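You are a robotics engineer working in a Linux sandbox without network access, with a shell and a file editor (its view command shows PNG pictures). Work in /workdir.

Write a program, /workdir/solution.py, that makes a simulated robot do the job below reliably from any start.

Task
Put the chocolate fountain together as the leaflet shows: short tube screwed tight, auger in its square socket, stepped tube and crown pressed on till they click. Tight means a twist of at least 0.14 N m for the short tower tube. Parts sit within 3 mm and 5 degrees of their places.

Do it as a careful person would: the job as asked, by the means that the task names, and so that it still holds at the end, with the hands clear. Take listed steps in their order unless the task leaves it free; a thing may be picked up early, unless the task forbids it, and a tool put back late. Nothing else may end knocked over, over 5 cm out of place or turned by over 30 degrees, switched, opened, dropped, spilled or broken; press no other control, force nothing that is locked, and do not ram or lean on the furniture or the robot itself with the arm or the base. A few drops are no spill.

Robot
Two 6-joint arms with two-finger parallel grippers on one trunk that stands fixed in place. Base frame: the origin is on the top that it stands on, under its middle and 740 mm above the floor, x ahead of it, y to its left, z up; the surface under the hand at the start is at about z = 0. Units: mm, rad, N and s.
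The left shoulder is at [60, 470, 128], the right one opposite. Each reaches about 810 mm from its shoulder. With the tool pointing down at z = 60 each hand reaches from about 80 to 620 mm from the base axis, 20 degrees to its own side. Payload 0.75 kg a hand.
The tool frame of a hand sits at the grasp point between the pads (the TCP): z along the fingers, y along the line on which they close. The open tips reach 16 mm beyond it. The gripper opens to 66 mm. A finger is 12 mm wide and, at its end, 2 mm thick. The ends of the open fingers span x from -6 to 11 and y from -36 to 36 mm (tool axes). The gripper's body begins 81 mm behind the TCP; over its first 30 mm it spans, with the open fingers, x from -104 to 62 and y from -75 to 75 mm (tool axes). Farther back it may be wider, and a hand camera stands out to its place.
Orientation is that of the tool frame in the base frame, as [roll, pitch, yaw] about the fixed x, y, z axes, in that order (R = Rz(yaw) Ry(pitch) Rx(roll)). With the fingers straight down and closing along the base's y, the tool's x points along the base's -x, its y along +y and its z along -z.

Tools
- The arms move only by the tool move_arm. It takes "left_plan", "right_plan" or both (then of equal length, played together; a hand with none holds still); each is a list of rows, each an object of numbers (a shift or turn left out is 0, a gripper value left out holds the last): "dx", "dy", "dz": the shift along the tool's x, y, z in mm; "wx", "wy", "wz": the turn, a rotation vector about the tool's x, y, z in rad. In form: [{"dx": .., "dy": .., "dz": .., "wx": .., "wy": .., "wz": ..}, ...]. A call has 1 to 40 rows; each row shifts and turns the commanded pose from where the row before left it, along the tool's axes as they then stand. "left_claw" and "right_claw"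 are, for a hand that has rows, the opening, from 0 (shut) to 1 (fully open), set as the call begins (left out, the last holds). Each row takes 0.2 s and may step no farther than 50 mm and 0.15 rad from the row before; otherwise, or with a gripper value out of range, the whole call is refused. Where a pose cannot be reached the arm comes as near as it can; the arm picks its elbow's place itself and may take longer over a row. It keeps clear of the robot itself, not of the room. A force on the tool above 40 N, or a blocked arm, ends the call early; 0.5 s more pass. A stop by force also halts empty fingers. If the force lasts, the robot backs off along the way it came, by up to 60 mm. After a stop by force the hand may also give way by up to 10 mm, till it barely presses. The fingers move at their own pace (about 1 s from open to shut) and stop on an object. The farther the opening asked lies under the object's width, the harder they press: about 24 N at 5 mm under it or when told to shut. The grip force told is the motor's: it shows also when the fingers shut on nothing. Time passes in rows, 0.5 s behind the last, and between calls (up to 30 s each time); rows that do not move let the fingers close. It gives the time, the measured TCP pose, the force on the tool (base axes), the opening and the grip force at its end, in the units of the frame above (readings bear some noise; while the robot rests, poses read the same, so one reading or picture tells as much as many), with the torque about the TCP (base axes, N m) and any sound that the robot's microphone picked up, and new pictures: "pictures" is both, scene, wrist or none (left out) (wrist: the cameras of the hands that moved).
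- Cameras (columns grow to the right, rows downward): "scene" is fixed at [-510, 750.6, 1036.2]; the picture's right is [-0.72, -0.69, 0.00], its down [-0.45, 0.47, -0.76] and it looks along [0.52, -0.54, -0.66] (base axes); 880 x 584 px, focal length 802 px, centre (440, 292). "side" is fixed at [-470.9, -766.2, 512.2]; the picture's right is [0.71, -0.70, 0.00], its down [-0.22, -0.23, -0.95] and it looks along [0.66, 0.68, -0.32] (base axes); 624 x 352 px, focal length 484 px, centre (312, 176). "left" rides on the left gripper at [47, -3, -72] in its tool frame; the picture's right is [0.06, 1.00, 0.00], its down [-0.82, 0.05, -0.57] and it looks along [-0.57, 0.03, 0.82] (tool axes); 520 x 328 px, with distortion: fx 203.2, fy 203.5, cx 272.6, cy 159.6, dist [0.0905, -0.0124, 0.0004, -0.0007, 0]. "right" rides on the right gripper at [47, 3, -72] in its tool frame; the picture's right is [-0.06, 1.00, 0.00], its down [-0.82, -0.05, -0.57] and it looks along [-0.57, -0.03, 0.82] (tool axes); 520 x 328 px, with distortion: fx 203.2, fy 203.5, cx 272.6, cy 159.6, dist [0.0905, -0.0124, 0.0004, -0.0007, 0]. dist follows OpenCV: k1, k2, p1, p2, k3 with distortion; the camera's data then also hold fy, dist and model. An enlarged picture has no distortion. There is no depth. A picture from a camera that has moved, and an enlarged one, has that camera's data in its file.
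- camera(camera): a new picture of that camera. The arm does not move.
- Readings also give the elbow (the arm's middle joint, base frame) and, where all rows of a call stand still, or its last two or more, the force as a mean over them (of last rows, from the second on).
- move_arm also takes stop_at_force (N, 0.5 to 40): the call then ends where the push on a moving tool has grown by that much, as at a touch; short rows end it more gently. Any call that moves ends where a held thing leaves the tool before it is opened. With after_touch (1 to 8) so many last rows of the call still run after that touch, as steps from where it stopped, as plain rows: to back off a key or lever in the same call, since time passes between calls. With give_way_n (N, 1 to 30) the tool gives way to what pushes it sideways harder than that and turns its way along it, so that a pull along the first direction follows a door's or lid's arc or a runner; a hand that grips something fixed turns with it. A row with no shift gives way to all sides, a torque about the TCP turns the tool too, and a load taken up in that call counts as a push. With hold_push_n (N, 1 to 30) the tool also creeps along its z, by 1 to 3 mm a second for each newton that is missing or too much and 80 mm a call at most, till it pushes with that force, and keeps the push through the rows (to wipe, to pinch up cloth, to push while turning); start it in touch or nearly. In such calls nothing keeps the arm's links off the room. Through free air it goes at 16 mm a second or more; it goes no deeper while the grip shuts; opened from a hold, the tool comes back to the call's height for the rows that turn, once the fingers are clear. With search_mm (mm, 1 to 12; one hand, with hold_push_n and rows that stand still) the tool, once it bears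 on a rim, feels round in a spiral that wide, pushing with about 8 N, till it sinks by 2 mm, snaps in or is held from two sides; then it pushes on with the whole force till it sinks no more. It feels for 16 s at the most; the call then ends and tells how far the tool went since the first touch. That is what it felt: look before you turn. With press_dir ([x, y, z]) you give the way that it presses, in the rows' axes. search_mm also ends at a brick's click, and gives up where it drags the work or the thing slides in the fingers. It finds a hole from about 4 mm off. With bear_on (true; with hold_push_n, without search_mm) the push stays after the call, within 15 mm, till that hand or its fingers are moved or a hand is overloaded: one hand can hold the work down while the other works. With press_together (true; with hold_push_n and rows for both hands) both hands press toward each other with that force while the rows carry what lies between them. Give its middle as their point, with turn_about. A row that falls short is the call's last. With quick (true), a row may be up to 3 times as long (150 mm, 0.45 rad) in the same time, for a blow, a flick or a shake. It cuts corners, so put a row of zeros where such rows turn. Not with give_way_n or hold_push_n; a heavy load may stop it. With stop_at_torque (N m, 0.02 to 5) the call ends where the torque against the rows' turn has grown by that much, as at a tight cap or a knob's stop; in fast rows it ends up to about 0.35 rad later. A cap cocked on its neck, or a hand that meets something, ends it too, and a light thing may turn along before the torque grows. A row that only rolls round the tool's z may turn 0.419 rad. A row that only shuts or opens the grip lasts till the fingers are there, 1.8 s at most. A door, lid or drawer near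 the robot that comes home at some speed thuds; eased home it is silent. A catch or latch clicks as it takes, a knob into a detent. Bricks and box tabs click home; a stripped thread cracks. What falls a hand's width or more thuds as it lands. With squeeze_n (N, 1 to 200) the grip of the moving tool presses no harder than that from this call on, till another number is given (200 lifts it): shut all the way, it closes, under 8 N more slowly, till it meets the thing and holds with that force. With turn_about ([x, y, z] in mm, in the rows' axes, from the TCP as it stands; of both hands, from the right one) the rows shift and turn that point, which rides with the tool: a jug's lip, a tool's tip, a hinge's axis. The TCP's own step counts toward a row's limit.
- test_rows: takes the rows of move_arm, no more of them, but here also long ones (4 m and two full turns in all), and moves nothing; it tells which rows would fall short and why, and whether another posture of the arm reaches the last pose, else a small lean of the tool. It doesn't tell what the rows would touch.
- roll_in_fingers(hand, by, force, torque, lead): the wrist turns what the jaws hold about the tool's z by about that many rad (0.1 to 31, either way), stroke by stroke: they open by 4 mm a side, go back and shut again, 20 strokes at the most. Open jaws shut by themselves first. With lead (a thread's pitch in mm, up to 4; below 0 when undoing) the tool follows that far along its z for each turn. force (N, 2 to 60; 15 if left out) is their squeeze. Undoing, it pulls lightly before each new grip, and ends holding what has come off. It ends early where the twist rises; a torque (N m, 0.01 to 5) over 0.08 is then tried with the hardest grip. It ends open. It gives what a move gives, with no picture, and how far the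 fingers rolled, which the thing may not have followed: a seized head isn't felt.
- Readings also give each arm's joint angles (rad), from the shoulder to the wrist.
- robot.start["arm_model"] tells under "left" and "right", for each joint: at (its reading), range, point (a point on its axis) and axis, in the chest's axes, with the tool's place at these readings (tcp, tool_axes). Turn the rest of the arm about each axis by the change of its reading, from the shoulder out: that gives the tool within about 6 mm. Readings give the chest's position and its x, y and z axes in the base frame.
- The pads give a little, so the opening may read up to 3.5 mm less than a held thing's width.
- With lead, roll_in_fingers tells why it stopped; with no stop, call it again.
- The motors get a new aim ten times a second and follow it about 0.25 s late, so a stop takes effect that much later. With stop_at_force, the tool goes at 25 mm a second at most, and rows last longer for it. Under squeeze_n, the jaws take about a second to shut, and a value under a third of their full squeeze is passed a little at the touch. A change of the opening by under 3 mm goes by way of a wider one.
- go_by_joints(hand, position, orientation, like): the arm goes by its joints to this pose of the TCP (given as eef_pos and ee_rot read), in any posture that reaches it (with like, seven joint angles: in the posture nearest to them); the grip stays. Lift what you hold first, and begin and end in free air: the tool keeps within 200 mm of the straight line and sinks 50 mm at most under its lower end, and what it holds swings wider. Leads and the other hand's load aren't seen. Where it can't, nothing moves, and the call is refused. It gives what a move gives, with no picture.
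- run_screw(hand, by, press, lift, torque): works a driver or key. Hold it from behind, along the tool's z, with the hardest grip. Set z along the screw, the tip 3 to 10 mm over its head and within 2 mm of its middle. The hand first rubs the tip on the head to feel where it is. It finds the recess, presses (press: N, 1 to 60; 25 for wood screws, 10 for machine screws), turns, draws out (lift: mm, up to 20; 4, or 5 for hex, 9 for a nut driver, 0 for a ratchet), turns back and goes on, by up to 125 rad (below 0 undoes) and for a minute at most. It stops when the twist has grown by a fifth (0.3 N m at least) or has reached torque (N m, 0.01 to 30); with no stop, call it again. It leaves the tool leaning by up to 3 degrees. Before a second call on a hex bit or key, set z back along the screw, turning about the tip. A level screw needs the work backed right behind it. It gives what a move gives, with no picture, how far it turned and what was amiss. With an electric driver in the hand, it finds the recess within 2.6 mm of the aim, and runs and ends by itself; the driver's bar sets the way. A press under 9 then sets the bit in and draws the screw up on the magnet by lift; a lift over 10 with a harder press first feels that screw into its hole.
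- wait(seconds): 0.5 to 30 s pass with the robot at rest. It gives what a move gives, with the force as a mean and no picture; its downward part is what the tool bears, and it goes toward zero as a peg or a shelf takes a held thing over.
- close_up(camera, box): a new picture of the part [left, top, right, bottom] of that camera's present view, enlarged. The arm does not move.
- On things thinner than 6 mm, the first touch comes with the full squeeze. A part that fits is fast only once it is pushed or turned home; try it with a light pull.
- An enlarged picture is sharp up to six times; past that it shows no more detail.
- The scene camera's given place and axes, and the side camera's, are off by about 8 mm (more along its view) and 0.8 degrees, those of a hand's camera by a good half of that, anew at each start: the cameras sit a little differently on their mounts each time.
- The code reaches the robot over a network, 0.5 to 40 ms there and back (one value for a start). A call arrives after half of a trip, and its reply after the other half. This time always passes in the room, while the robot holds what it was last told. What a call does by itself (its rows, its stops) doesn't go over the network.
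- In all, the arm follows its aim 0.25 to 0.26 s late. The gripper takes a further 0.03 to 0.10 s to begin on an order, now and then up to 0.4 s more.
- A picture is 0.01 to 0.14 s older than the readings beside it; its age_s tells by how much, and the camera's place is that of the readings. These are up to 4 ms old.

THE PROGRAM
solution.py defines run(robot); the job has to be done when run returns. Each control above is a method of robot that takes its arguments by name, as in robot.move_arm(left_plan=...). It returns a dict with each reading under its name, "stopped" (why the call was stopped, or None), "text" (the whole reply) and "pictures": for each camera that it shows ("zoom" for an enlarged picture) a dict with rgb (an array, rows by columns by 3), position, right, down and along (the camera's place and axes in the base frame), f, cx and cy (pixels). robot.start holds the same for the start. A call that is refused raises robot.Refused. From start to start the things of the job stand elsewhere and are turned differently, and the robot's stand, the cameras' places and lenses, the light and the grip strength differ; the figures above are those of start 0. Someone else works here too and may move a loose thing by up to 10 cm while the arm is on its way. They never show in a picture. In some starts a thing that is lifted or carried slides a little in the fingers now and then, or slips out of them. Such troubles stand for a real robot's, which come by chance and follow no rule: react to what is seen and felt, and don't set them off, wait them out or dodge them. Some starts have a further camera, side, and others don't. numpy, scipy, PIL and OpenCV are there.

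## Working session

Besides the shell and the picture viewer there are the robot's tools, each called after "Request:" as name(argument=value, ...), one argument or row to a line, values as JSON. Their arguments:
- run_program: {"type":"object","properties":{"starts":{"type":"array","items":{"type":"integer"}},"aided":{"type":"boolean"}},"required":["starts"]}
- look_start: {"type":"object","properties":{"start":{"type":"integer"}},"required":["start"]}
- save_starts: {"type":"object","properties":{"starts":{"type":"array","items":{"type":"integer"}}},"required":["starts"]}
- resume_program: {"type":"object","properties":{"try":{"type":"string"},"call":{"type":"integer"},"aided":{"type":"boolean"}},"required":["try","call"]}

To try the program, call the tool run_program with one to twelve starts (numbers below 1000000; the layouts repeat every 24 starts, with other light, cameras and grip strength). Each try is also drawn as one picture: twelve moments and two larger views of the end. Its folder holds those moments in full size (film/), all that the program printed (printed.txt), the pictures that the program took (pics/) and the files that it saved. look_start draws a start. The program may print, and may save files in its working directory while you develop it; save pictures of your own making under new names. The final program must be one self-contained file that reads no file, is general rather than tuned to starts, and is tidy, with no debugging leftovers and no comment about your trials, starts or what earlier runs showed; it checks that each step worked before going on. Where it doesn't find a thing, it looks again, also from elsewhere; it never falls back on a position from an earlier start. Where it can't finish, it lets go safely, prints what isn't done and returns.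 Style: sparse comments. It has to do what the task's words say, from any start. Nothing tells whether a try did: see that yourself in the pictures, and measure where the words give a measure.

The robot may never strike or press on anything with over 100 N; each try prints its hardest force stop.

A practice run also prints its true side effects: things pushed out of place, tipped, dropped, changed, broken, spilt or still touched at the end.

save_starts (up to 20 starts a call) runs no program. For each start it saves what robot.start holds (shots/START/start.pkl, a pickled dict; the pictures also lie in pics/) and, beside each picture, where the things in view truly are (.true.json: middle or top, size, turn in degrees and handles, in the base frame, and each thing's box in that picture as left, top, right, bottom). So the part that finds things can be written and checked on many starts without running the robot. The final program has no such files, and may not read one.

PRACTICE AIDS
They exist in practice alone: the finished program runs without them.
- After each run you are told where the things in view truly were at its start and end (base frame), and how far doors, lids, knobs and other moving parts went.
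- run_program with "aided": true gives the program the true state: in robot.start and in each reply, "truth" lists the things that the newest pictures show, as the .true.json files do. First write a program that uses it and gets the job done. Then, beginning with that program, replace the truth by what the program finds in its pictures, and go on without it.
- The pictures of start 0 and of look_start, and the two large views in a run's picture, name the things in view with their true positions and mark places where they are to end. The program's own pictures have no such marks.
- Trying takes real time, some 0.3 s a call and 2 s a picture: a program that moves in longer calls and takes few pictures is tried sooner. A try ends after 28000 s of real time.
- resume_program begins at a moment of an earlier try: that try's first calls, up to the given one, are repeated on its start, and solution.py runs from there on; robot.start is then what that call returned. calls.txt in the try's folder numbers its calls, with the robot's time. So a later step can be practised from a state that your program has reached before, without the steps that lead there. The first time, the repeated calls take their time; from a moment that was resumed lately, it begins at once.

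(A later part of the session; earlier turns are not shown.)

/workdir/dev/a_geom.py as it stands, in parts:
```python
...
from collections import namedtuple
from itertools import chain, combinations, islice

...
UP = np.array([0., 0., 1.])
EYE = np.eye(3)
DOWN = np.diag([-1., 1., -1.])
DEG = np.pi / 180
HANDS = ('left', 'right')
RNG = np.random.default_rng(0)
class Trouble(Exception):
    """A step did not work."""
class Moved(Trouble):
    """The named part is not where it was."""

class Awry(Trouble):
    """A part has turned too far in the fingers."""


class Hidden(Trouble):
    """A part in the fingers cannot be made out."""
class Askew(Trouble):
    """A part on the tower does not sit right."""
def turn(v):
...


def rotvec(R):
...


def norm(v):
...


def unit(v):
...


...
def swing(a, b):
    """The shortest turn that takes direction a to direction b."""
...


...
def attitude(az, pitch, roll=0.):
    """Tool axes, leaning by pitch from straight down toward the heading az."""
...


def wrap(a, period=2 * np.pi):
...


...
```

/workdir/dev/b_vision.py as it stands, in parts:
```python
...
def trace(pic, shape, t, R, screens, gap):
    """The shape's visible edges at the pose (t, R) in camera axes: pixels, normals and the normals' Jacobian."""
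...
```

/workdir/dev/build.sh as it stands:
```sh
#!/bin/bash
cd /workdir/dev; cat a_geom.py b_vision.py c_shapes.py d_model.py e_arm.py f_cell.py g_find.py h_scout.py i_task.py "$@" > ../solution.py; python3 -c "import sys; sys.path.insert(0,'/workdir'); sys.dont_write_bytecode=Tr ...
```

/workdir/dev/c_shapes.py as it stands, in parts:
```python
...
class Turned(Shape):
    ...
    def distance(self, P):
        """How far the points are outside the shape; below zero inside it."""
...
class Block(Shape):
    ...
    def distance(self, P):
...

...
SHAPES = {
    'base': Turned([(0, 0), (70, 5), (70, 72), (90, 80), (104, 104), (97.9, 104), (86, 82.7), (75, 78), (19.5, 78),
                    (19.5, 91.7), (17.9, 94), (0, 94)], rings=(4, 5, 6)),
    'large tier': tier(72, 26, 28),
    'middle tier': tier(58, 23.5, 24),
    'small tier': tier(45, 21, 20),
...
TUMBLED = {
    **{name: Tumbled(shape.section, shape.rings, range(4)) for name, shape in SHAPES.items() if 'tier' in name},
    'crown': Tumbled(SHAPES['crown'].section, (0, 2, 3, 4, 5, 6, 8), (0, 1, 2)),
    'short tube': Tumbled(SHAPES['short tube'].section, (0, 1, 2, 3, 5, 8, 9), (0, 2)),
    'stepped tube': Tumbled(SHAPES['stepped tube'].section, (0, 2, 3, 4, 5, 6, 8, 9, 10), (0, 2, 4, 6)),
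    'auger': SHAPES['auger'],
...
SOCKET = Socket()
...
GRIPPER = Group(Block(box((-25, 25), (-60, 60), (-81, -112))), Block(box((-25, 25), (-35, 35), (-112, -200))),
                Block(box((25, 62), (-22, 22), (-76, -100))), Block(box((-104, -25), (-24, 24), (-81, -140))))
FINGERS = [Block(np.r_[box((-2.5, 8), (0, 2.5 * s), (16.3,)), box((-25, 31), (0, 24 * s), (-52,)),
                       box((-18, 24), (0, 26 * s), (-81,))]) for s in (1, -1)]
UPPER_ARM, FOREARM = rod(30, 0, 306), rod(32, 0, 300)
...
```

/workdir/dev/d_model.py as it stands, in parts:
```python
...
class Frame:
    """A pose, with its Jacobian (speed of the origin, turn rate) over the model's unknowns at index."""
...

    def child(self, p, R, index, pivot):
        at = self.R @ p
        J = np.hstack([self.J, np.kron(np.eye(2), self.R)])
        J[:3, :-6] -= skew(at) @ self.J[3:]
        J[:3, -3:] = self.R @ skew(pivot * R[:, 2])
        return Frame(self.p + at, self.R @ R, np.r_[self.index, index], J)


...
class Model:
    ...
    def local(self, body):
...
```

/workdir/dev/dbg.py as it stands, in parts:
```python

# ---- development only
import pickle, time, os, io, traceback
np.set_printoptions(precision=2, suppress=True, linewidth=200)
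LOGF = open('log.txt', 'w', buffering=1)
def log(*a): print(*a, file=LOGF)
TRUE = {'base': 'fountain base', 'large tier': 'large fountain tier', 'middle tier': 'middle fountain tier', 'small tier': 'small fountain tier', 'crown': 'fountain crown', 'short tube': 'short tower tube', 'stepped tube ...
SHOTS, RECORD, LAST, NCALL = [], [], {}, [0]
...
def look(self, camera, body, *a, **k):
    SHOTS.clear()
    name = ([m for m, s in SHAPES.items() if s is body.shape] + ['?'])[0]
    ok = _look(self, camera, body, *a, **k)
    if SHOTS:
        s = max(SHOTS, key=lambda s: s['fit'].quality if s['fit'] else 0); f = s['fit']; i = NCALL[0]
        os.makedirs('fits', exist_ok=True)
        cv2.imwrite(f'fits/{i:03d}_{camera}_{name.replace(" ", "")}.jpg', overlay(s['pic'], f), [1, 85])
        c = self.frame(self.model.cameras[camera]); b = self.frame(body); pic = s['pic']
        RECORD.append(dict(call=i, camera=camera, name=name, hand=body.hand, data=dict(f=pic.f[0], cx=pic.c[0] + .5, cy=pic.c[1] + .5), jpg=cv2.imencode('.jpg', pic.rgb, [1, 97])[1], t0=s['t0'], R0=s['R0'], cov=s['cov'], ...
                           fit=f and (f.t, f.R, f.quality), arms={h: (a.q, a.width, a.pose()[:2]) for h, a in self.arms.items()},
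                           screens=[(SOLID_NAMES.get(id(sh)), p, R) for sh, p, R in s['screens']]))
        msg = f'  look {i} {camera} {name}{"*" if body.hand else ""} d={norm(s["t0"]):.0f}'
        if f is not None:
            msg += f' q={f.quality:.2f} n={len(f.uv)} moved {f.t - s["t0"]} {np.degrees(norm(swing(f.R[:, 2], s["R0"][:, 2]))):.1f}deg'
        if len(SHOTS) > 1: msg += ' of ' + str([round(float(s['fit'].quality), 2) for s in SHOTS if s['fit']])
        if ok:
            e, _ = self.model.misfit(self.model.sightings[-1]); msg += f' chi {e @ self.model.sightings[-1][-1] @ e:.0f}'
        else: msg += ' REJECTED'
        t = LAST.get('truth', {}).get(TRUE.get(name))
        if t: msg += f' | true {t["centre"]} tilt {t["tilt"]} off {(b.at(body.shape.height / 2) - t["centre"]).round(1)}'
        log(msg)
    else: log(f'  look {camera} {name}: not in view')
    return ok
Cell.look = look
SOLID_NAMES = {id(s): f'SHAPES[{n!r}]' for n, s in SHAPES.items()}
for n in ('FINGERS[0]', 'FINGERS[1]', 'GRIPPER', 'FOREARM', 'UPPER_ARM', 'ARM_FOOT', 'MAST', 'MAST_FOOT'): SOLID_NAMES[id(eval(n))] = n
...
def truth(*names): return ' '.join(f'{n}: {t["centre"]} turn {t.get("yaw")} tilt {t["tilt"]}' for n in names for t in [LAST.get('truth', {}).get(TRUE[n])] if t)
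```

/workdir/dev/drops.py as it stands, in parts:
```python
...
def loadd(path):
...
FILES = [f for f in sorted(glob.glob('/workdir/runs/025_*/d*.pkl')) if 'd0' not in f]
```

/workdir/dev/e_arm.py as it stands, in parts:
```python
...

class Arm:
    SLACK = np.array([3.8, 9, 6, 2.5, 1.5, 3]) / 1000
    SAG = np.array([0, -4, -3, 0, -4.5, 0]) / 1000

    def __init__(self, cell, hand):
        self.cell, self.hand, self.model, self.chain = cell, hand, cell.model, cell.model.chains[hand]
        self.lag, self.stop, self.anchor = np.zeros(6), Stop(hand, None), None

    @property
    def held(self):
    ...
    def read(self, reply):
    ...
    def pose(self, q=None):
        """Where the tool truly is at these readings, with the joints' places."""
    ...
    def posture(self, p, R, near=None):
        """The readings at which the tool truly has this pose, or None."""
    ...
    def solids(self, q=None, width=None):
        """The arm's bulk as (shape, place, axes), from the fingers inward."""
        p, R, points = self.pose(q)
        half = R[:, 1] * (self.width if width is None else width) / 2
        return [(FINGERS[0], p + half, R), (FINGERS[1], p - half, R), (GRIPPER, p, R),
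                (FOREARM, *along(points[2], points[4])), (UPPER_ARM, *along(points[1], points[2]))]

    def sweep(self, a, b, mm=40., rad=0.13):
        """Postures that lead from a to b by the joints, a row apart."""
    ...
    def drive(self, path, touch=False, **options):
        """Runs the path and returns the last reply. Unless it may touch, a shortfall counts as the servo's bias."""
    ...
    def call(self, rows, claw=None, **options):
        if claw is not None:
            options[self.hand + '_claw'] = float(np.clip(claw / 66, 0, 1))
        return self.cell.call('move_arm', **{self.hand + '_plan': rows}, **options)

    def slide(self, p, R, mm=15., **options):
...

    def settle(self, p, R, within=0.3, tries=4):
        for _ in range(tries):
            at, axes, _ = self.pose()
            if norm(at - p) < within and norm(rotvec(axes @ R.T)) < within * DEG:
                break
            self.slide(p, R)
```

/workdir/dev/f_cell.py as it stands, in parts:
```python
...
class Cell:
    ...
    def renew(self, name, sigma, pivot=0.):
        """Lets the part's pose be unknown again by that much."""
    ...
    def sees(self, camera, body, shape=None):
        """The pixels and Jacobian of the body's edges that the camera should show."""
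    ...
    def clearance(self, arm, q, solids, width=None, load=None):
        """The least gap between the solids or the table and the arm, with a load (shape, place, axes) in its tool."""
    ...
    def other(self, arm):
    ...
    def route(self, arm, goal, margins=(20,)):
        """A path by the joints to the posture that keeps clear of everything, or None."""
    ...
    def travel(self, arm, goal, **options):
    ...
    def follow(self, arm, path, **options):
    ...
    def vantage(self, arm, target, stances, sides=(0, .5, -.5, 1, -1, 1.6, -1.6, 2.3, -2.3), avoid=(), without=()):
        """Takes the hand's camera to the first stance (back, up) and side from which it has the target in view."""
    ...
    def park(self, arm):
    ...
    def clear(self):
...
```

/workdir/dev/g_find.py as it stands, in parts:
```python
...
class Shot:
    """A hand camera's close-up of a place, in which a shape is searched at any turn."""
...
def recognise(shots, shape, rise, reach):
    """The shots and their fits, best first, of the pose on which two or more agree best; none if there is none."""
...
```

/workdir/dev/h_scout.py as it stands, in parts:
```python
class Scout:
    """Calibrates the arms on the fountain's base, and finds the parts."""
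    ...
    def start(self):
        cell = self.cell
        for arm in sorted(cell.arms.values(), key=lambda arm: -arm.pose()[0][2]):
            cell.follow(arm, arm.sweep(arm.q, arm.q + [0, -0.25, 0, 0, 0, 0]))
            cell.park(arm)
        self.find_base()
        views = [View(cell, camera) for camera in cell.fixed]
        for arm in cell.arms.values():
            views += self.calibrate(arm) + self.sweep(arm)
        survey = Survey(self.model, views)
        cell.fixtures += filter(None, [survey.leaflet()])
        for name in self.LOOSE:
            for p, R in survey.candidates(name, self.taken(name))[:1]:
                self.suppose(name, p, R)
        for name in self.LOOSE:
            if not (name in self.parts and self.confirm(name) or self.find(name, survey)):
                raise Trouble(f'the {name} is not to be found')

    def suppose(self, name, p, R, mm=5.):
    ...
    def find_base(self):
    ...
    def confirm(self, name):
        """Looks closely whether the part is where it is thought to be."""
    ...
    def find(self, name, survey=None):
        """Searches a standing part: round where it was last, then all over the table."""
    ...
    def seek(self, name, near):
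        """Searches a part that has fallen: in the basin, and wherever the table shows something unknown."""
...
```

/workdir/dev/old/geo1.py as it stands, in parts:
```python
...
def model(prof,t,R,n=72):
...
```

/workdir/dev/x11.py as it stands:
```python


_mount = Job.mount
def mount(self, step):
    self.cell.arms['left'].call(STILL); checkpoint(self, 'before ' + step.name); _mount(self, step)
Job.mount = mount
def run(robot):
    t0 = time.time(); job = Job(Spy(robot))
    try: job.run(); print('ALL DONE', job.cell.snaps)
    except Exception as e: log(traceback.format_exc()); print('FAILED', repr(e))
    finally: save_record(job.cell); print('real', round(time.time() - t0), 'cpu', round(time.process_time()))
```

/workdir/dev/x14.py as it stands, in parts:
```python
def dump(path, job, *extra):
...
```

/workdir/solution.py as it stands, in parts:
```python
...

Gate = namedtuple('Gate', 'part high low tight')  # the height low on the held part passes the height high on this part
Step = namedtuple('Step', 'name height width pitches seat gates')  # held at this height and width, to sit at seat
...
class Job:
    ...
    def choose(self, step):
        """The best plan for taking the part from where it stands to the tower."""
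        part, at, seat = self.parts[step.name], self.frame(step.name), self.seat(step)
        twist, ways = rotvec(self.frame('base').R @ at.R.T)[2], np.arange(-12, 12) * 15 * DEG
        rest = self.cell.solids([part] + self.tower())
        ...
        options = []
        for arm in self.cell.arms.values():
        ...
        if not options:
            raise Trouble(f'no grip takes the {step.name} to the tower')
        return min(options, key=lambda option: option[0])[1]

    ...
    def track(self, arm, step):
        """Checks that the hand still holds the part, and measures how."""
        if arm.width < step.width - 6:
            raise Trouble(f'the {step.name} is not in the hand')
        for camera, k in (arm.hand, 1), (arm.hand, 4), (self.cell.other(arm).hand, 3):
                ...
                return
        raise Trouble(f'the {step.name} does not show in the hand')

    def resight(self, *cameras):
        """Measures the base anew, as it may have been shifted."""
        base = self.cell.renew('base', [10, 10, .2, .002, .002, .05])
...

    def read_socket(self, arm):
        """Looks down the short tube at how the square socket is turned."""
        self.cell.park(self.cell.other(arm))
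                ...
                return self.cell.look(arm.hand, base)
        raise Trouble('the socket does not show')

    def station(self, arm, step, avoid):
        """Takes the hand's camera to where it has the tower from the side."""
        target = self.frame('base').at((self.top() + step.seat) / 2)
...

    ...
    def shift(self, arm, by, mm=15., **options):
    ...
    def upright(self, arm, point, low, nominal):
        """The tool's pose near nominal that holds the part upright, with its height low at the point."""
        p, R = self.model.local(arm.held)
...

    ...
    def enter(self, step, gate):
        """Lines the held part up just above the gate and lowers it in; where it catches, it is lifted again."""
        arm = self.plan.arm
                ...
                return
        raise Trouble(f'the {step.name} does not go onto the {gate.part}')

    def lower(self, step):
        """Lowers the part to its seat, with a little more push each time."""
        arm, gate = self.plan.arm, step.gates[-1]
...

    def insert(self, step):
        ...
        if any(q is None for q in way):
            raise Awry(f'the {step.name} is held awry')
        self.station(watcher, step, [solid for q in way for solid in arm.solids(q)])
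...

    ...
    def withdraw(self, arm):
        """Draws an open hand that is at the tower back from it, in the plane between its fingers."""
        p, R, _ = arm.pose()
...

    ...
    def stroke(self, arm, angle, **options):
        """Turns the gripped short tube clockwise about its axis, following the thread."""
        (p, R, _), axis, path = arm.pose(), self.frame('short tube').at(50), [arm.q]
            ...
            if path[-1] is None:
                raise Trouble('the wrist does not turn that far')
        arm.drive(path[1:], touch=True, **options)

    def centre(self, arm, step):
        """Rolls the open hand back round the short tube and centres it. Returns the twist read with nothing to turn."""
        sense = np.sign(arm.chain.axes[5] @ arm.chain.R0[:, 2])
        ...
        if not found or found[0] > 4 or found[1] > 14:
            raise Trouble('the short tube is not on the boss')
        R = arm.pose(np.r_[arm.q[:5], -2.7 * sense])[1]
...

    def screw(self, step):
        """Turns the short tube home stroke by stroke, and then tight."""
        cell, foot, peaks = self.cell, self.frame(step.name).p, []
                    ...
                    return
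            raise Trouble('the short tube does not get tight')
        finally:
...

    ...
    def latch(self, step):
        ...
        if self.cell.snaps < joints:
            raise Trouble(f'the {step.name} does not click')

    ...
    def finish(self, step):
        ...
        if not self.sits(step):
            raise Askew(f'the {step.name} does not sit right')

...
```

```bash
cd /workdir/dev; python3 - <<'E'
def sub(f, a, b, n=1):
    s = open(f).read(); assert s.count(a) >= 1, (f, a); open(f, 'w').write(s.replace(a, b) if n == 0 else s.replace(a, b, n))
sub('e_arm.py', '''class Arm:
''', '''def hand_solids(p, R, width):
    return [(FINGERS[0], p + R[:, 1] * width / 2, R), (FINGERS[1], p - R[:, 1] * width / 2, R), (GRIPPER, p, R)]


def gap_between(these, those):
    pairs = chain(product(these, those), product(those, these))
    return min(b.distance((a.skin @ A.T + p - q) @ B).min() for (a, p, A), (b, q, B) in pairs)


class Arm:
''')
sub('a_geom.py', "combinations, islice", "combinations, islice, product")
sub('e_arm.py', '''        half = R[:, 1] * (self.width if width is None else width) / 2
        return [(FINGERS[0], p + half, R), (FINGERS[1], p - half, R), (GRIPPER, p, R),
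                (FOREARM''', '''        return [*hand_solids(p, R, self.width if width is None else width),
                (FOREARM''')
sub('e_arm.py', '''        return self.cell.call('move_arm', **{self.hand + '_plan': rows}, **options)
''', '''        reply = self.cell.call('move_arm', **{self.hand + '_plan': rows}, **options)
        if self.held and 'left the tool' in str(reply['stopped']):
            self.lag = np.zeros(6)
            raise Lost(f'a part has left the {self.hand} hand')
        return reply

    def jaws(self, width):
        self.call([{'dx': 0.}] * 5, claw=width)
''')
sub('e_arm.py', '''    def settle(self''', '''    def shift(self, by, mm=15., **options):
        p, R, _ = self.pose()
        return self.slide(p + by, R, mm, **options)

    def settle(self''')
sub('a_geom.py', '''class Awry(Trouble):''', '''class Lost(Trouble):
    """A part has left the fingers."""


class Awry(Trouble):''')
sub('d_model.py', '''    def child(self''', '''    def carry(self, p, R):
        """The pose that is (p, R) in this frame."""
        return self.p + self.R @ p, self.R @ R

    def child(self''')
E
cat > i_task.py <<'E'


# ---------------------------------------------------------------- the steps, and ways to hold their parts

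# At a gate, the height low on the held part passes the height high on the named part.
Gate = namedtuple('Gate', 'part high low tight')
# A part goes to its seat held at a height and width with one of the pitches; it may be picked up by the spare bands.
Step = namedtuple('Step', 'name height width pitches seat gates spare')
# A grip is the tool's pose in the part's frame; put is the tool's axes at the tower, if the grip serves there.
Grip = namedtuple('Grip', 'p R height width opening')
Plan = namedtuple('Plan', 'arm grip put')

STEPS = [
    Step('short tube', 43, 50, (0, 25, 40), 78, [Gate('base', 94, 0, True)], [(12, 50), (66, 45)]),
    Step('auger', 180, 11.5, (25, 35, 45, 60), 78, [Gate('short tube', 75, 0, False), Gate('base', 94, 0, True)],
         [(90, 26)]),
    Step('large tier', 36, 52, (58,), 107, [Gate('auger', 191, 26.8, False), Gate('short tube', 75, 26.8, True)], []),
    Step('stepped tube', 55, 40, (35, 45), 141,
         [Gate('auger', 191, 0, False), Gate('auger', 163, 0, False), Gate('short tube', 75, 0, True)],
         [(23, 45), (98, 35)]),
    Step('middle tier', 32, 47, (40, 30, 50), 155.2,
         [Gate('auger', 191, 22.8, False), Gate('stepped tube', 112, 22.8, False),
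          Gate('stepped tube', 74, 22.8, True)], []),
    Step('small tier', 28, 42, (25, 35, 45), 197.2,
         [Gate('auger', 191, 18.8, False), Gate('stepped tube', 112, 18.8, True)], []),
    Step('crown', 26, 54, (25, 35, 45), 241, [Gate('auger', 191, 0, False), Gate('stepped tube', 112, 0, True)],
         [(7, 42)]),
]
JOINTS = {'stepped tube': 1, 'small tier': 1, 'crown': 2}  # how many joints have clicked by the end of these steps
LEAD = 3.2
PAD = np.array([2.7, 0, 9])
ROUND = np.arange(-12, 12) * 15 * DEG


def clasp(height, width, az, pitch, roll=0.):
    """A grip across a part's axis."""
    R = attitude(az, pitch * DEG, roll)
    return Grip(height * UP - R @ (PAD if pitch else PAD * UP), R, height, width, 66)


def pinch(shape, az, lean, roll):
    """A grip on the wall at a tier's rim."""
    rim, inner = np.insert(shape.section[:2], 1, 0, 1)
    inward = unit(inner - rim)
    R = np.stack([EYE[1], np.cross(inward, EYE[1]), inward], 1) @ turn([0, lean * DEG, 0]) @ turn(UP * roll)
    return Grip(turn(UP * az) @ (rim + 8 * inward - R @ PAD), turn(UP * az) @ R, 0, 0, 28)


def spare_grips(step):
    shape, bands = SHAPES[step.name], [(step.height, step.width), *step.spare]
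    grips = [clasp(*band, 0, pitch, roll) for band, pitch, roll in product(bands, range(15, 170, 15), (0, np.pi))]
    if 'tier' in step.name:
        grips += [pinch(shape, 0, lean, roll) for lean, roll in product((0, -30, 30), (0, np.pi))]
    grips = [grip for grip in grips
             if gap_between(hand_solids(grip.p, grip.R, grip.opening), [(shape, np.zeros(3), EYE)]) > 4]
    return [grip._replace(p=turn(UP * az) @ grip.p, R=turn(UP * az) @ grip.R) for grip in grips for az in ROUND]


def hands_gap(a, b):
    """The least gap between two hands on one part, while either of them comes or goes."""
    def hand(grip, back):
        return hand_solids(grip.p - back * grip.R[:, 2], grip.R, grip.opening if back else grip.width)

    return min(gap_between(hand(a, u), hand(b, v)) for u, v in ((0, 0), (1, 0), (0, 1), (25, 0), (0, 25), (55, 0), (0, 55)))


class Tracker:
    """Keeps track of the tower and of the part in hand."""

    def __init__(self, robot):
        self.cell = Cell(robot)
        self.scout, self.model, self.parts = Scout(self.cell), self.cell.model, self.cell.parts
        self.plan = None

    def frame(self, name):
        return self.cell.frame(self.parts[name])

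    def tower(self):
        return [body for name, body in self.parts.items() if name == 'base' or body.parent]

    def top(self):
        return max(self.cell.frame(body).p[2] + body.shape.height for body in self.tower())

    def seat(self, step):
        return self.frame('base').at(step.seat)

    def radius(self, p):
        """How far the points are from the tower's axis."""
        return norm((p - self.frame('base').p)[..., :2])

    def skin(self, name):
        f = self.frame(name)
        return f.p + SHAPES[name].skin @ f.R.T

    def threaded(self, step):
        return self.radius(self.frame(step.name).at(step.height)) < 20

    def spot(self, arm, name):
        """Whether the hand's camera shows the part where it was, or close by."""
        cell, f, middle = self.cell, self.frame(name), SHAPES[name].height / 2
        if f.R[2, 2] > 0.998 and f.p[2] < 8:
            return cell.look(arm.hand, self.parts[name]) or cell.look(arm.hand, cell.renew(name, [8, 8, .5, .01, .01, .1]))
        return any(cell.look(arm.hand, cell.renew(name, [k] * 3 + [k / 100] * 3, middle)) for k in (3, 8))

    def track(self, step):
        """Checks that the hand still holds the part, and measures how."""
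        arm, grip, _ = self.plan
        if arm.width < grip.width - 9:
            raise Lost(f'the {step.name} is not in the hand')
        sigma = np.array([2, .7, 2, .015, .06, .015] if grip.width else [3, 3, 3, .05, .06, .05])
        for camera, k in (arm.hand, 1), (arm.hand, 4), (self.cell.other(arm).hand, 3):
            if self.cell.look(camera, self.cell.renew(step.name, k * sigma, grip.height)):
                return
        raise Hidden(f'the {step.name} does not show in the hand')

    def resight(self, *cameras):
        """Measures the base anew, as it may have been shifted."""
        cameras = [camera for camera in cameras if len(self.cell.sees(camera, self.parts['base'])[0]) > 80]
        if cameras:
            base = self.cell.renew('base', [10, 10, .2, .002, .002, .05])
            if not sum(self.cell.look(camera, base) for camera in cameras):
                raise Moved('base')

    def read_socket(self, arm):
        """Looks down the short tube at how the square socket is turned."""
        self.cell.park(self.cell.other(arm))
        for sides in (1.8, -1.8, 2.3, -2.3), (-2.3, 2.3, -1.8, 1.8), (2.7, -2.7, 1.5, -1.5):
            for _ in range(2):
                mouth = self.frame('base').at(94)
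                if self.cell.vantage(arm, mouth, [(5, 200), (15, 200), (25, 220)], sides, without=self.tower()):
                    self.resight(arm.hand)
                if norm(self.frame('base').at(94) - mouth) < 8:
                    break
            base = self.cell.renew('base', [.5, .5, .2, .002, .002, .2])
            if self.cell.look(arm.hand, base, SOCKET, np.arange(4) * np.pi / 8):
                return self.cell.look(arm.hand, base)
        raise Trouble('the socket does not show')

    def station(self, arm, step, avoid=()):
        """Takes the hand's camera to where it has the tower from the side."""
        target = self.frame('base').at((self.top() + step.seat) / 2)
        self.cell.vantage(arm, target, [(220, 90), (260, 120), (300, 160), (200, 200)], (0, .4, -.4, .8, -.8),
                          avoid, self.tower())

    def sits(self, step, beside=2.5, above=2.2):
        """Whether the part shows on the tower, upright and that near its seat."""
        for k in 1, 3:
            body = self.cell.renew(step.name, k * np.array([1.5, 1.5, 3, .02, .02, .05]), step.height)
            if sum(self.cell.look(hand, body) for hand in HANDS):
                f = self.cell.frame(body)
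                off = f.at(20 if step.name == 'auger' else body.shape.height / 2)
                off = np.r_[(off - self.seat(step))[:2], f.p[2] - self.seat(step)[2]]
                log('MEASURE', step.name, off, np.degrees(swing(UP, f.R[:, 2])), self.cell.snaps, truth(step.name, 'base'))
                return norm(off[:2]) < beside and -2.5 < off[2] < above and f.R[2, 2] > np.cos(1.6 * beside * DEG)
        return False


# ---------------------------------------------------------------- picking up, handing over and setting down

class Handler(Tracker):
    def shaft(self, arm, p, R, away, solids, opening=66):
        """The cost and the first posture of a straight way in to the pose; None if it is blocked or out of reach."""
        path = []
        for share in 1, 0.5, 0:
            path.append(arm.posture(p + share * away, R, path[-1] if path else None))
            if path[-1] is None or arm.chain.room(path[-1]) < 0.1:
                return None
        gap = min(self.cell.clearance(arm, q, solids, opening) for q in path)
        if gap < 2.5 or abs(path[-1] - path[0]).max() > 1.2:
            return None
        room = min(arm.chain.room(q) for q in path)
        return 30 / min(gap, 25) + 0.2 / room + norm(path[-1] - path[0]), path[0]

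    def serving(self, arm, step):
        """The plans whose grips let the arm take the part down the tower, with their costs and postures there."""
        seat, yaw = self.seat(step), rotvec(self.frame('base').R)[2]
        solids, bearing = self.cell.solids([self.parts[step.name], *self.tower()]), arm.chain.bearing(seat)
        for k, pitch in enumerate(step.pitches):
            puts = [clasp(step.height, step.width, bearing + az, pitch) for az in ROUND[9:16]]
            ways = [self.shaft(arm, seat + put.p, put.R, (self.top() + 15 - seat[2]) * UP, solids) for put in puts]
            extra = 0.3 * k + 2 * (k > 2 or pitch > step.pitches[0] == 0)
            for i, az in enumerate(ROUND):
                grip = clasp(step.height, step.width, bearing - yaw + az, pitch)
                options = [(way[0] + 0.2 * abs(way[1][5]) + extra, Plan(arm, grip, put.R), way[1])
                           for j, put, way in zip(range(9, 16), puts, ways)
                           if way and (SHAPES[step.name].round or (i - j) % 6 == 0)]
                if options:
                    yield options

    def lift(self, step, grip):
        """How far the part is lifted to come free."""
        z = self.skin(step.name)[:, 2]
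        if self.threaded(step):
            return self.top() + 15 - z.min()
        return max(z.max() - self.frame(step.name).at(grip.height)[2] + 35, 135 - z.min() if z.min() > 60 else 40)

    def approach(self, step, grip):
        """The shift from the grip to where the hand comes in."""
        R = self.frame(step.name).R @ grip.R
        return self.lift(step, grip) * UP if abs(R[2, 1]) < 0.15 else -55 * R[:, 2]

    def choose(self, step):
        """The best plan for picking the part up: one that takes it to the tower, or else to the other hand."""
        at, part = self.frame(step.name), self.parts[step.name]
        solids = self.cell.solids([part] + [body for body in self.tower() if body.parent and self.threaded(step)])

        def pick(arm, grip):
            p, R = at.carry(grip.p, grip.R)
            if R[2, 2] < -0.35 and hand_solids(p, R, 0)[2][0].lowest(p, R) > 5:
                return self.shaft(arm, p, R, self.approach(step, grip), solids, grip.opening)
            return None

        arms, options = [arm for arm in self.cell.arms.values() if norm(at.p - arm.chain.shoulder) < 780], []
        for plans in chain(*(self.serving(arm, step) for arm in arms)):
            way = pick(*plans[0][1][:2])
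            options += [(cost + way[0] + 0.3 * norm(q - way[1]), plan) for cost, plan, q in plans if way]
        if options:
            return min(options, key=lambda option: option[0])[1]
        for arm, grip in product(arms, spare_grips(step)):
            way = pick(arm, grip)
            if way:
                options.append((way[0] + 2 * (at.R @ grip.R)[2, 2], Plan(arm, grip, None)))
        takers = {arm: self.takers(self.cell.other(arm), step) for arm in arms}
        for _, plan in sorted(options, key=lambda option: option[0])[:60]:
            if self.meeting(step, plan, takers[plan.arm]):
                return plan
        raise Trouble(f'no grip takes the {step.name} to the tower')

    def takers(self, arm, step):
        """The plans by which the arm may take the part over from the other hand."""
        plans = [min(options, key=lambda option: option[0])[1] for options in self.serving(arm, step)]
        return plans + [Plan(arm, clasp(*band, az, pitch), None) for band in step.spare if step.name == 'auger'
                        for az, pitch in product(ROUND[::2], (70, 110))]

    def meeting(self, step, giving, takers):
        """The best taker's plan for a handover, and the giver's posture for it; None if the hands cannot meet."""
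        cell, (giver, grip, _), taker = self.cell, giving, self.cell.other(giving.arm)
        solids, load = cell.solids([self.parts[step.name]]), (SHAPES[step.name], -grip.p @ grip.R, grip.R.T)
        takers = [(plan, gap) for plan in takers if (gap := hands_gap(grip, plan.grip)) > 7]
        options = []
        for R in Rotation.random(20000 if takers else 1, 0).as_matrix():
            plan, gap = takers[RNG.integers(len(takers))] if takers else (giving, 0)
            down = (R @ grip.R)[2, 2], (R @ plan.grip.R)[2, 2]
            if not takers or max(down) > 0 or len(options) > 15:
                continue
            part = Frame(RNG.uniform([180, -250, 150], [420, 250, 380]), R)
            q = giver.posture(*part.carry(grip.p, grip.R))
            if q is None or giver.chain.room(q) < 0.2 or cell.clearance(giver, q, solids, load=load) < 35:
                continue
            p, axes = part.carry(plan.grip.p, plan.grip.R)
            way = self.shaft(taker, p, axes, -55 * axes[:, 2], solids + giver.solids(q)[3:])
            if way and cell.clearance(giver, q, taker.solids(way[1])[3:]) > 30:
                cost = way[0] + 40 / min(gap, 25) + 0.2 / giver.chain.room(q) + part.p[2] / 200 + sum(down)
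                options.append((cost + 0.3 * (abs(q[3]) + abs(way[1][3])) + 5 * (plan.put is None), plan, q))
        return min(options, key=lambda option: option[0])[1:] if options else None

    def grasp(self, step, plan, away):
        """Brings the hand in to the plan's grip and shuts it."""
        cell, (arm, grip, _) = self.cell, plan

        def aim(back):
            p, R = self.frame(step.name).carry(grip.p, grip.R)
            return p + back * unit(away), R

        cell.travel(arm, arm.posture(*aim(norm(away))), claw=grip.opening)
        if not self.spot(arm, step.name):
            raise Moved(step.name)
        arm.settle(*aim(norm(away) - 12), 2.5, 2)
        arm.slide(*aim(6), touch=True)
        arm.settle(*aim(0), 1.2, 3)
        seen = self.spot(arm, step.name)
        if seen:
            arm.settle(*aim(0), 2, 2)
            arm.jaws(0)
        if not seen or abs(arm.width - grip.width) > 9:
            arm.jaws(grip.opening)
            arm.shift(away, touch=True)
            raise Moved(step.name)
        f, self.plan = self.frame(step.name), plan
        cell.place(step.name, f.p, f.R, [1, 1, 1, .02, .02, .02], arm.hand,
                   shape=TUMBLED[step.name] if plan.put is None else None)

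    def take(self, step):
        plan, base = self.choose(step), self.frame('base')
        log('=====', step.name, plan.arm.hand, plan.grip.height, np.degrees(np.arccos(-plan.grip.R[2, 2])), plan.put is not None, (self.frame(step.name).R @ plan.grip.R)[:, 2])
        arm, skin = plan.arm, self.skin(step.name)
        self.cell.park(self.cell.other(arm))
        self.grasp(step, plan, self.approach(step, plan.grip))
        lift, at = self.lift(step, plan.grip), self.frame(step.name).at(step.height)
        if self.threaded(step):
            arm.slide(*self.upright(base.at(at[2] + 6), step.height, arm.pose()[1]), 5, touch=True)
        elif skin[:, 2].min() < 60 and self.radius(skin).min() < 108:
            arm.shift(6 * UP + unit((at - base.p) * [1, 1, 0]) * (112 - self.radius(skin).min()), touch=True)
        arm.shift(lift * UP)
        self.track(step)

    def hand_over(self, step):
        cell, (giver, grip, _) = self.cell, self.plan
        taker, (p, R) = cell.other(giver), self.model.local(giver.held)
        cell.park(taker)
        meeting = self.meeting(step, Plan(giver, grip._replace(p=-p @ R, R=R.T), None), self.takers(taker, step))
        if not meeting:
            raise Hidden(f'the {step.name} cannot be handed over')
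        plan, q = meeting
        log('HAND OVER', q, np.degrees(np.arccos(-plan.grip.R[2, 2])), hands_gap(grip._replace(p=-p @ R, R=R.T), plan.grip))
        cell.travel(giver, q)
        self.track(step)
        self.grasp(step, plan, -55 * (self.frame(step.name).R @ plan.grip.R)[:, 2])
        giver.jaws(grip.opening)
        giver.shift(-60 * giver.pose()[1][:, 2], touch=True)
        self.track(step)
        cell.park(giver)

    def upright(self, point, low, nominal):
        """The tool's pose near nominal that holds the part upright, with its height low at the point."""
        body = self.plan.arm.held
        p, R = self.model.local(body)
        axes = turn(swing(nominal @ R[:, 2], UP)) @ nominal
        if not body.shape.round:
            axes = turn(UP * wrap(rotvec(self.frame('base').R @ (axes @ R).T)[2], np.pi / 2)) @ axes
        return point - axes @ (p + low * R[:, 2]), axes

    def withdraw(self, arm):
        """Draws an open hand that is at the tower back from it, in the plane between its fingers."""
        p, R, _ = arm.pose()
        if self.radius(p) < 40 and p[2] < self.top() + 25:
            arm.shift(15 * UP + 70 * unit(np.cross(UP, R[:, 1])) - 20 * R[:, 2], touch=True)

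    def set_down(self, step):
        """Lowers the held part onto a free spot of the table and lets go of it."""
        cell, (arm, grip, _) = self.cell, self.plan
        cell.park(cell.other(arm))
        load, solids = (SHAPES[step.name], *self.model.local(arm.held)), cell.solids([arm.held])
        skin = load[0].skin @ load[2].T + load[1]
        for x, y, az in product((300, 220, 380), (240, 320, 160, 400), (0, .7, -.7)):
            spot = np.array([x, y * np.sign(arm.chain.shoulder[1]), 0])
            R = turn(UP * (arm.chain.bearing(spot) + az)) @ DOWN
            if step.name != 'auger' and load[2][2, 2] < -0.4:
                R = turn(swing(R @ load[2][:, 2], UP)) @ R
            p = spot - (skin @ R.T)[:, 2].min() * UP
            q = arm.posture(p + 40 * UP, R)
            path = q is not None and cell.clearance(arm, q, solids, 66, load) > 30 and cell.route(arm, q)
            if path:
                cell.follow(arm, path)
                arm.slide(p - 15 * UP, R, 4, touch=True, stop_at_force=10)
                del self.parts[step.name]
                arm.jaws(grip.opening)
                arm.shift(-90 * R[:, 2])
                return spot
        raise Trouble(f'there is no room to set the {step.name} down')


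# ---------------------------------------------------------------- the assembly

class Job(Handler):
    def __init__(self, robot):
        super().__init__(robot)
        self.done, self.last_seen = [], None

    def over(self, gate, above):
        return self.upright(self.frame(gate.part).at(gate.high) + above * UP, gate.low, self.plan.put)

    def offset(self, gate):
        return self.cell.frame(self.plan.arm.held).at(gate.low) - self.frame(gate.part).at(gate.high)

    def watch(self, step, gate):
        arm, watcher = self.plan.arm, self.cell.other(self.plan.arm)
        self.track(step)
        self.cell.look(watcher.hand, arm.held)
        if gate.part == 'auger':
            self.cell.renew('auger', [.2, .2, .2, .012, .012, .02])
        for camera in watcher.hand, arm.hand:
            self.cell.look(camera, self.parts[gate.part])

    def enter(self, step, gate):
        """Lines the held part up just above the gate and lowers it in; where it catches, it is lifted again."""
        arm = self.plan.arm
        for attempt in range(8):
            arm.slide(*self.over(gate, 10 if attempt == 0 else 6), touch=attempt > 0)
            if attempt > 1:
                self.resight(self.cell.other(arm).hand, arm.hand)
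            if gate.tight or attempt or gate is step.gates[0]:
                self.watch(step, gate)
            arm.slide(*self.over(gate, 4))
            aside = RNG.normal(size=3) * [.5, .5, 0] * (attempt > 2)
            for _ in range(6):
                e = self.offset(gate) + aside
                if norm(e[:2]) < (0.6 if gate.tight else 1.5):
                    break
                arm.shift(-e * [1, 1, 0] - UP * (max(0.3, e[2] - 4) if e[2] > 1 else e[2] - 5))
            e = self.offset(gate) + aside
            arm.shift(-e * [.5, .5, 0] - UP * (e[2] + 8), 2.5, touch=True)
            if gate.tight or arm.width < step.width - 6:
                self.track(step)
            log('gate', gate, attempt, e, '->', self.offset(gate))
            if self.offset(gate)[2] < -3.5:
                return
        raise Trouble(f'the {step.name} does not go onto the {gate.part}')

    def lower(self, step):
        """Lowers the part to its seat, with a little more push each time."""
        arm, gate = self.plan.arm, step.gates[-1]
        for push in 2, 4, 7, 10:
            depth = self.seat(step)[2] + gate.low - self.frame(gate.part).at(gate.high)[2]
            arm.slide(*self.over(gate, depth - push), 4, touch=True)
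            self.track(step)
            log('SEAT', push, self.offset(gate) - depth * UP, self.cell.snaps, truth(step.name))
            if self.offset(gate)[2] - depth < 2 and (self.cell.snaps or step.name != 'stepped tube'):
                break

    def insert(self, step):
        cell, arm, first = self.cell, self.plan.arm, step.gates[0]
        watcher = cell.other(arm)
        if step.name == 'auger':
            self.read_socket(watcher)
        hover = self.top() + 15 - self.frame(first.part).at(first.high)[2] + first.low
        way = [arm.posture(*self.over(gate, above)) for gate, above in ((first, hover), (step.gates[-1], -10))]
        if any(q is None for q in way):
            raise Awry(f'the {step.name} is held awry')
        self.station(watcher, step, [solid for q in way for solid in arm.solids(q)])
        self.resight(watcher.hand)
        cell.travel(arm, arm.posture(*self.over(first, hover)))
        self.track(step)
        before = self.frame('base').p
        self.resight(watcher.hand)
        if norm(self.frame('base').p - before) > 10:
            raise Moved('base')
        for gate in step.gates:
            self.enter(step, gate)
        if step.name not in ('short tube', 'crown'):
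            self.lower(step)
        f = self.frame(step.name)
        cell.place(step.name, f.p, f.R, [1, 1, 3, .02, .02, .05], parent=self.parts['base'])
        arm.jaws(66)

    def stroke(self, arm, angle, **options):
        """Turns the gripped short tube clockwise about its axis, following the thread."""
        (p, R, _), axis, path = arm.pose(), self.frame('short tube').at(50), [arm.q]
        for a in np.linspace(0, angle, int(angle / 0.14) + 2)[1:]:
            spin, sink = turn(-a * UP), a * LEAD / 2 / np.pi + min(a, 1)
            path.append(arm.posture(axis + spin @ (p - axis) - sink * UP, spin @ R, path[-1]))
            if path[-1] is None:
                raise Trouble('the wrist does not turn that far')
        arm.drive(path[1:], touch=True, **options)

    def centre(self, arm, step):
        """Rolls the open hand back round the short tube and centres it. Returns the twist read with nothing to turn."""
        sense = np.sign(arm.chain.axes[5] @ arm.chain.R0[:, 2])
        arm.drive(arm.sweep(arm.q, np.r_[arm.q[:5], -2.85 * sense]))
        arm.drive([arm.q + [0, 0, 0, 0, 0, 0.1 * sense]])
        idle = arm.twist
        self.resight(arm.hand)
        if not self.sits(step, 4, 14):
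            raise Askew('the short tube is not on the boss')
        R = arm.pose(np.r_[arm.q[:5], -2.7 * sense])[1]
        arm.settle(self.frame(step.name).at(48), turn(swing(R[:, 2], -UP)) @ R, 0.8, 4)
        return idle

    def screw(self, step):
        """Turns the short tube home stroke by stroke, and then tight."""
        cell, foot, peaks = self.cell, self.frame(step.name).p, []
        arm = min(cell.arms.values(), key=lambda arm: norm(foot - arm.chain.shoulder) + 0.1 * norm(foot - arm.pose()[0]))
        square = attitude(arm.chain.bearing(foot), 0)
        self.withdraw(cell.other(arm))
        cell.park(cell.other(arm))
        if arm.pose()[1][2, 2] > -0.98 or norm(arm.pose()[0] - foot) > 80:
            self.withdraw(arm)
            cell.travel(arm, arm.posture(foot + 65 * UP + 65 * square[:, 0], square), claw=66)
            self.resight(arm.hand)
            arm.slide(self.frame(step.name).at(55), square)
        try:
            for _ in range(9):
                idle, left = self.centre(arm, step), (self.frame(step.name).p - self.seat(step))[2]
                arm.jaws(0)
                if left > 1:
                    self.stroke(arm, min((left - 0.6) * 2 * np.pi / LEAD, 5.2), stop_at_torque=0.15)
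                for _ in range(30 if left <= 1 else 0):
                    self.stroke(arm, 0.08)
                    log('   twist', arm.twist, idle)
                    peaks += [arm.twist - idle] * (arm.twist - idle > 0.25)
                    if sum(peaks) > 0.6:
                        break
                arm.jaws(66)
                if peaks:
                    return
            raise Trouble('the short tube does not get tight')
        finally:
            arm.jaws(66)
            arm.drive(arm.sweep(arm.q, np.r_[arm.q[:5], 0]))

    def flats(self, arm, height, reach):
        """The pose that has the fingers' lower edges, that far behind their tips, at this height on the tower."""
        base = self.frame('base')
        R = attitude(arm.chain.bearing(base.p) + 0.5 * np.sign(arm.chain.shoulder[1]), 70 * DEG)
        return base.at(height) - R @ [8 + .319 * reach, 0, 16.3 - .948 * reach], R

    def press(self, arm, height, opening, reach, aside, joints):
        """Presses on the tower with both fingers, till that many joints have clicked or one comes undone."""
        cell, (p, R) = self.cell, self.flats(arm, height + 10, reach)
        away = 70 * unit(np.cross(UP, R[:, 1])) + 10 * UP if aside else 30 * UP
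        cell.travel(arm, arm.posture(p + away, R), claw=opening)
        self.resight(*HANDS)
        arm.settle(self.flats(arm, height + 10, reach)[0] + 0.7 * away * aside, R, 1, 4)
        if aside:
            arm.slide(*self.flats(arm, height + 10, reach))
        for above in range(2, -20, -3):
            reply = arm.slide(*self.flats(arm, height + above, reach), 3, touch=True)
            log('PRESS', height, above, cell.snaps, reply.get('heard'), truth('crown', 'stepped tube', 'base'))
            if cell.snaps >= joints or 'pop' in str(reply.get('heard')):
                break
        arm.slide(*self.flats(arm, height + 12, reach), touch=True)
        arm.shift(away, touch=True)

    def latch(self, step):
        """Presses till the part's joint and all below it have clicked. The small tier passes a push to the lower one."""
        arm, joints = self.plan.arm, JOINTS[step.name]
        tube, crown, tier = (253, 18, 8, False), (273, 42, 18, False), (215, 60, 10, True)
        for place in ([crown, tier, tier] if step.name == 'crown' else [tube]) * 4:
            if self.cell.snaps < joints:
                self.press(arm, *place, joints)
        if self.cell.snaps < joints:
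            raise Trouble(f'the {step.name} does not click')

    def finish(self, step):
        if step.name == 'short tube':
            self.screw(step)
        for arm in self.cell.arms.values():
            self.withdraw(arm)
        self.resight(*HANDS)
        if step.name in JOINTS:
            if self.cell.snaps < JOINTS[step.name] and not self.sits(step, 3.5, 9):
                raise Askew(f'the {step.name} is not on the tower')
            self.latch(step)
            self.resight(*HANDS)
        if not self.sits(step):
            raise Askew(f'the {step.name} does not sit right')

    def locate(self, step):
        """Looks for a part that has got away: on the tower, and then wherever it may have fallen."""
        name, cell = step.name, self.cell
        if self.radius(self.last_seen) < 50:
            self.parts.pop(name, None)
            cell.place(name, self.seat(step), self.frame('base').R, [2, 2, 5, .03, .03, .1], parent=self.parts['base'])
            for arm in cell.arms.values():
                self.station(arm, step)
            self.resight(*HANDS)
            if self.sits(step, 3.5, 14 if name == 'short tube' else 4):
                return
        if name == 'auger' and self.radius(self.last_seen) > 50:
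            f = self.frame('stand')
            self.scout.suppose('stand', f.p, f.R)
            if self.scout.confirm('stand'):
                return
        if not (self.scout.seek(name, self.last_seen) or name != 'auger' and self.scout.find(name)):
            raise Trouble(f'the {name} is not to be found')

    def recover(self, step, trouble):
        cell, name, body = self.cell, step.name, self.parts.get(step.name)
        if body:
            self.last_seen = self.frame(name).p
        if body and body.hand:
            arm, grip, _ = self.plan
            if isinstance(trouble, Lost) or isinstance(trouble, Hidden) and arm.width < 0.5 + grip.width / 2:
                del self.parts[name]
                arm.jaws(66)
            elif self.radius(self.last_seen) < 30:
                arm.shift(UP * max(self.top() + 15 - self.last_seen[2], 1), touch=True)
            if arm.held and isinstance(trouble, Hidden):
                self.last_seen = self.set_down(step)
            elif isinstance(trouble, Awry):
                self.plan = Plan(arm, grip, None)
        for arm in cell.arms.values():
            if not arm.held:
                self.withdraw(arm)
        if trouble.args == ('base',):
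            cell.clear()
            self.scout.find_base()
        elif isinstance(trouble, Moved) and not body.hand:
            standing = self.frame(name).R[2, 2] > 0.99 and self.last_seen[2] < 10
            if not (standing and self.scout.find('stand' if name == 'auger' else name)):
                self.parts.pop(name, None)
        if name not in self.parts or isinstance(trouble, Askew):
            self.locate(step)

    def mount(self, step):
        trouble = None
        for _ in range(10):
            try:
                if trouble:
                    self.recover(step, trouble)
                if not self.parts[step.name].parent:
                    if not self.parts[step.name].hand:
                        self.take(step)
                    for _ in range(2):
                        if self.plan.put is None:
                            self.hand_over(step)
                    if self.plan.put is None:
                        raise Hidden(f'no hand gets a grip on the {step.name} that serves')
                    self.insert(step)
                return self.finish(step)
            except Trouble as error:
                log('TROUBLE', repr(error), truth(step.name, 'base'))
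                print(step.name, repr(error))
                trouble = error
        raise trouble

    def run(self):
        self.scout.start()
        for step in STEPS:
            self.mount(step)
            self.done.append(step.name)
        self.cell.clear()
E
python3 - <<'E'
def sub(f, a, b, n=1):
    s = open(f).read(); assert s.count(a) >= 1, (f, a); open(f, 'w').write(s.replace(a, b) if n == 0 else s.replace(a, b, n))
import os; os.chdir('/workdir/dev')
sub('i_task.py', "hand_solids(p, R, 0)[2][0].lowest(p, R) > 5", "p[2] + (GRIPPER.skin @ R[2]).min() > 5")
sub('dbg.py', "[m for m, s in SHAPES.items() if s is body.shape]", "[m for m, s in [*SHAPES.items(), *TUMBLED.items()] if s is body.shape]")
sub('dbg.py', "SOLID_NAMES = {id(s): f'SHAPES[{n!r}]' for n, s in SHAPES.items()}", "SOLID_NAMES = {**{id(s): f'TUMBLED[{n!r}]' for n, s in TUMBLED.items()}, **{id(s): f'SHAPES[{n!r}]' for n, s in SHAPES.items()}}")
sub('dbg.py', "# ---- development only\n", "# ---- development only\nSTILL = [{'dx': 0.}]\n")
E
./build.sh dbg.py x11.py
cat > /tmp/t4.py <<'E'
import sys; sys.path.insert(0,'/workdir/dev')
from drops import *
import time, pickle, os
from itertools import product
solution.log = lambda *a: None
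for i in map(int, sys.argv[1:]):
    try: job, views, shots, name, tr, at = loadd(FILES[i])
    except Exception as e: print(i, repr(e)); continue
    step = next(s for s in STEPS if s.name == name); shape = TUMBLED[name]; S = []
    job.cell.fixtures = [q for q in job.cell.fixtures if not (isinstance(q[0], Turned) and len(q[0].section) == 4 and tuple(q[0].section[3]) == (0, 60))]
    if not os.path.exists(f'/tmp/pose{i}.pkl'):
        for pic, p, R, screens, c in shots:
            s = Shot.__new__(Shot); s.pic, s.at, s.target, s.ray = pic, Frame(p, R), c, (c - p) @ R
            s.screens = [q for q in screens if not (isinstance(q[0], Turned) and len(q[0].section) == 4 and tuple(q[0].section[3]) == (0, 60))]; S.append(s)
            s.known = KDTree(np.vstack([trace(s.pic, *q, s.screens, 3)[0] for q in s.screens]))
        pickle.dump(Shot.pose(*recognise(S + S * (len(S) < 2), shape, 30, 45)[0]), open(f'/tmp/pose{i}.pkl', 'wb'))
    p, R = pickle.load(open(f'/tmp/pose{i}.pkl', 'rb'))
    job.cell.place(name, p, R, [1]*6); t0 = time.time()
    try:
        plan = job.choose(step); g = plan.grip
        print(i, name, tr['tilt'], plan.arm.hand, 'h', g.height, 'pitch', round(np.degrees(np.arccos(-g.R[2, 2]))), 'flip' if g.R[2, 0] > 0 else '', 'direct' if plan.put is not None else 'via', 'z', (R @ g.R)[:, 2], f'{time.time() - t0:.0f}s', 'low', job.skin(name)[:, 2].min().round(), flush=True)
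        if plan.put is None:
            t0 = time.time(); other = job.cell.other(plan.arm); p2, q = job.meeting(step, plan, job.takers(other, step)); p, Rt, _ = plan.arm.pose(q)
            print('      meet', p.round(), q, 'z', Rt[:, 2], (Rt @ g.R.T @ p2.grip.R)[:, 2], 'gap', round(hands_gap(g, p2.grip)), f'{time.time() - t0:.0f}s')
    except Trouble as e: print(i, name, tr['tilt'], repr(e), f'{time.time() - t0:.0f}s', flush=True)
E
export OMP_NUM_THREADS=1 OPENBLAS_NUM_THREADS=1; (timeout 560 python3 /tmp/t4.py 0 1 3 4 5 6 8 9 10 > /tmp/o1.txt 2>&1 &); timeout 560 python3 /tmp/t4.py 11 12 13 14 17 18 21 22 25; cat /tmp/o1.txt
```

```text
11 TypeError('Plan.__new__() takes 4 positional arguments but 5 were given')
12 TypeError('Plan.__new__() takes 4 positional arguments but 5 were given')
13 TypeError('Plan.__new__() takes 4 positional arguments but 5 were given')
14 TypeError('Plan.__new__() takes 4 positional arguments but 5 were given')
17 TypeError('Plan.__new__() takes 4 positional arguments but 5 were given')
18 TypeError('Plan.__new__() takes 4 positional arguments but 5 were given')
21 TypeError('Plan.__new__() takes 4 positional arguments but 5 were given')
22 TypeError('Plan.__new__() takes 4 positional arguments but 5 were given')
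25 TypeError('Plan.__new__() takes 4 positional arguments but 5 were given')
0 TypeError('Plan.__new__() takes 4 positional arguments but 5 were given')
1 TypeError('Plan.__new__() takes 4 positional arguments but 5 were given')
3 TypeError('Plan.__new__() takes 4 positional arguments but 5 were given')
4 TypeError('Plan.__new__() takes 4 positional arguments but 5 were given')
5 TypeError('Plan.__new__() takes 4 positional arguments but 5 were given')
6 TypeError('Plan.__new__() takes 4 positional arguments but 5 were given')
8 TypeError('Plan.__new__() takes 4 positional arguments but 5 were given')
9 TypeError('Plan.__new__() takes 4 positional arguments but 5 were given')
10 TypeError('Plan.__new__() takes 4 positional arguments but 5 were given')
```

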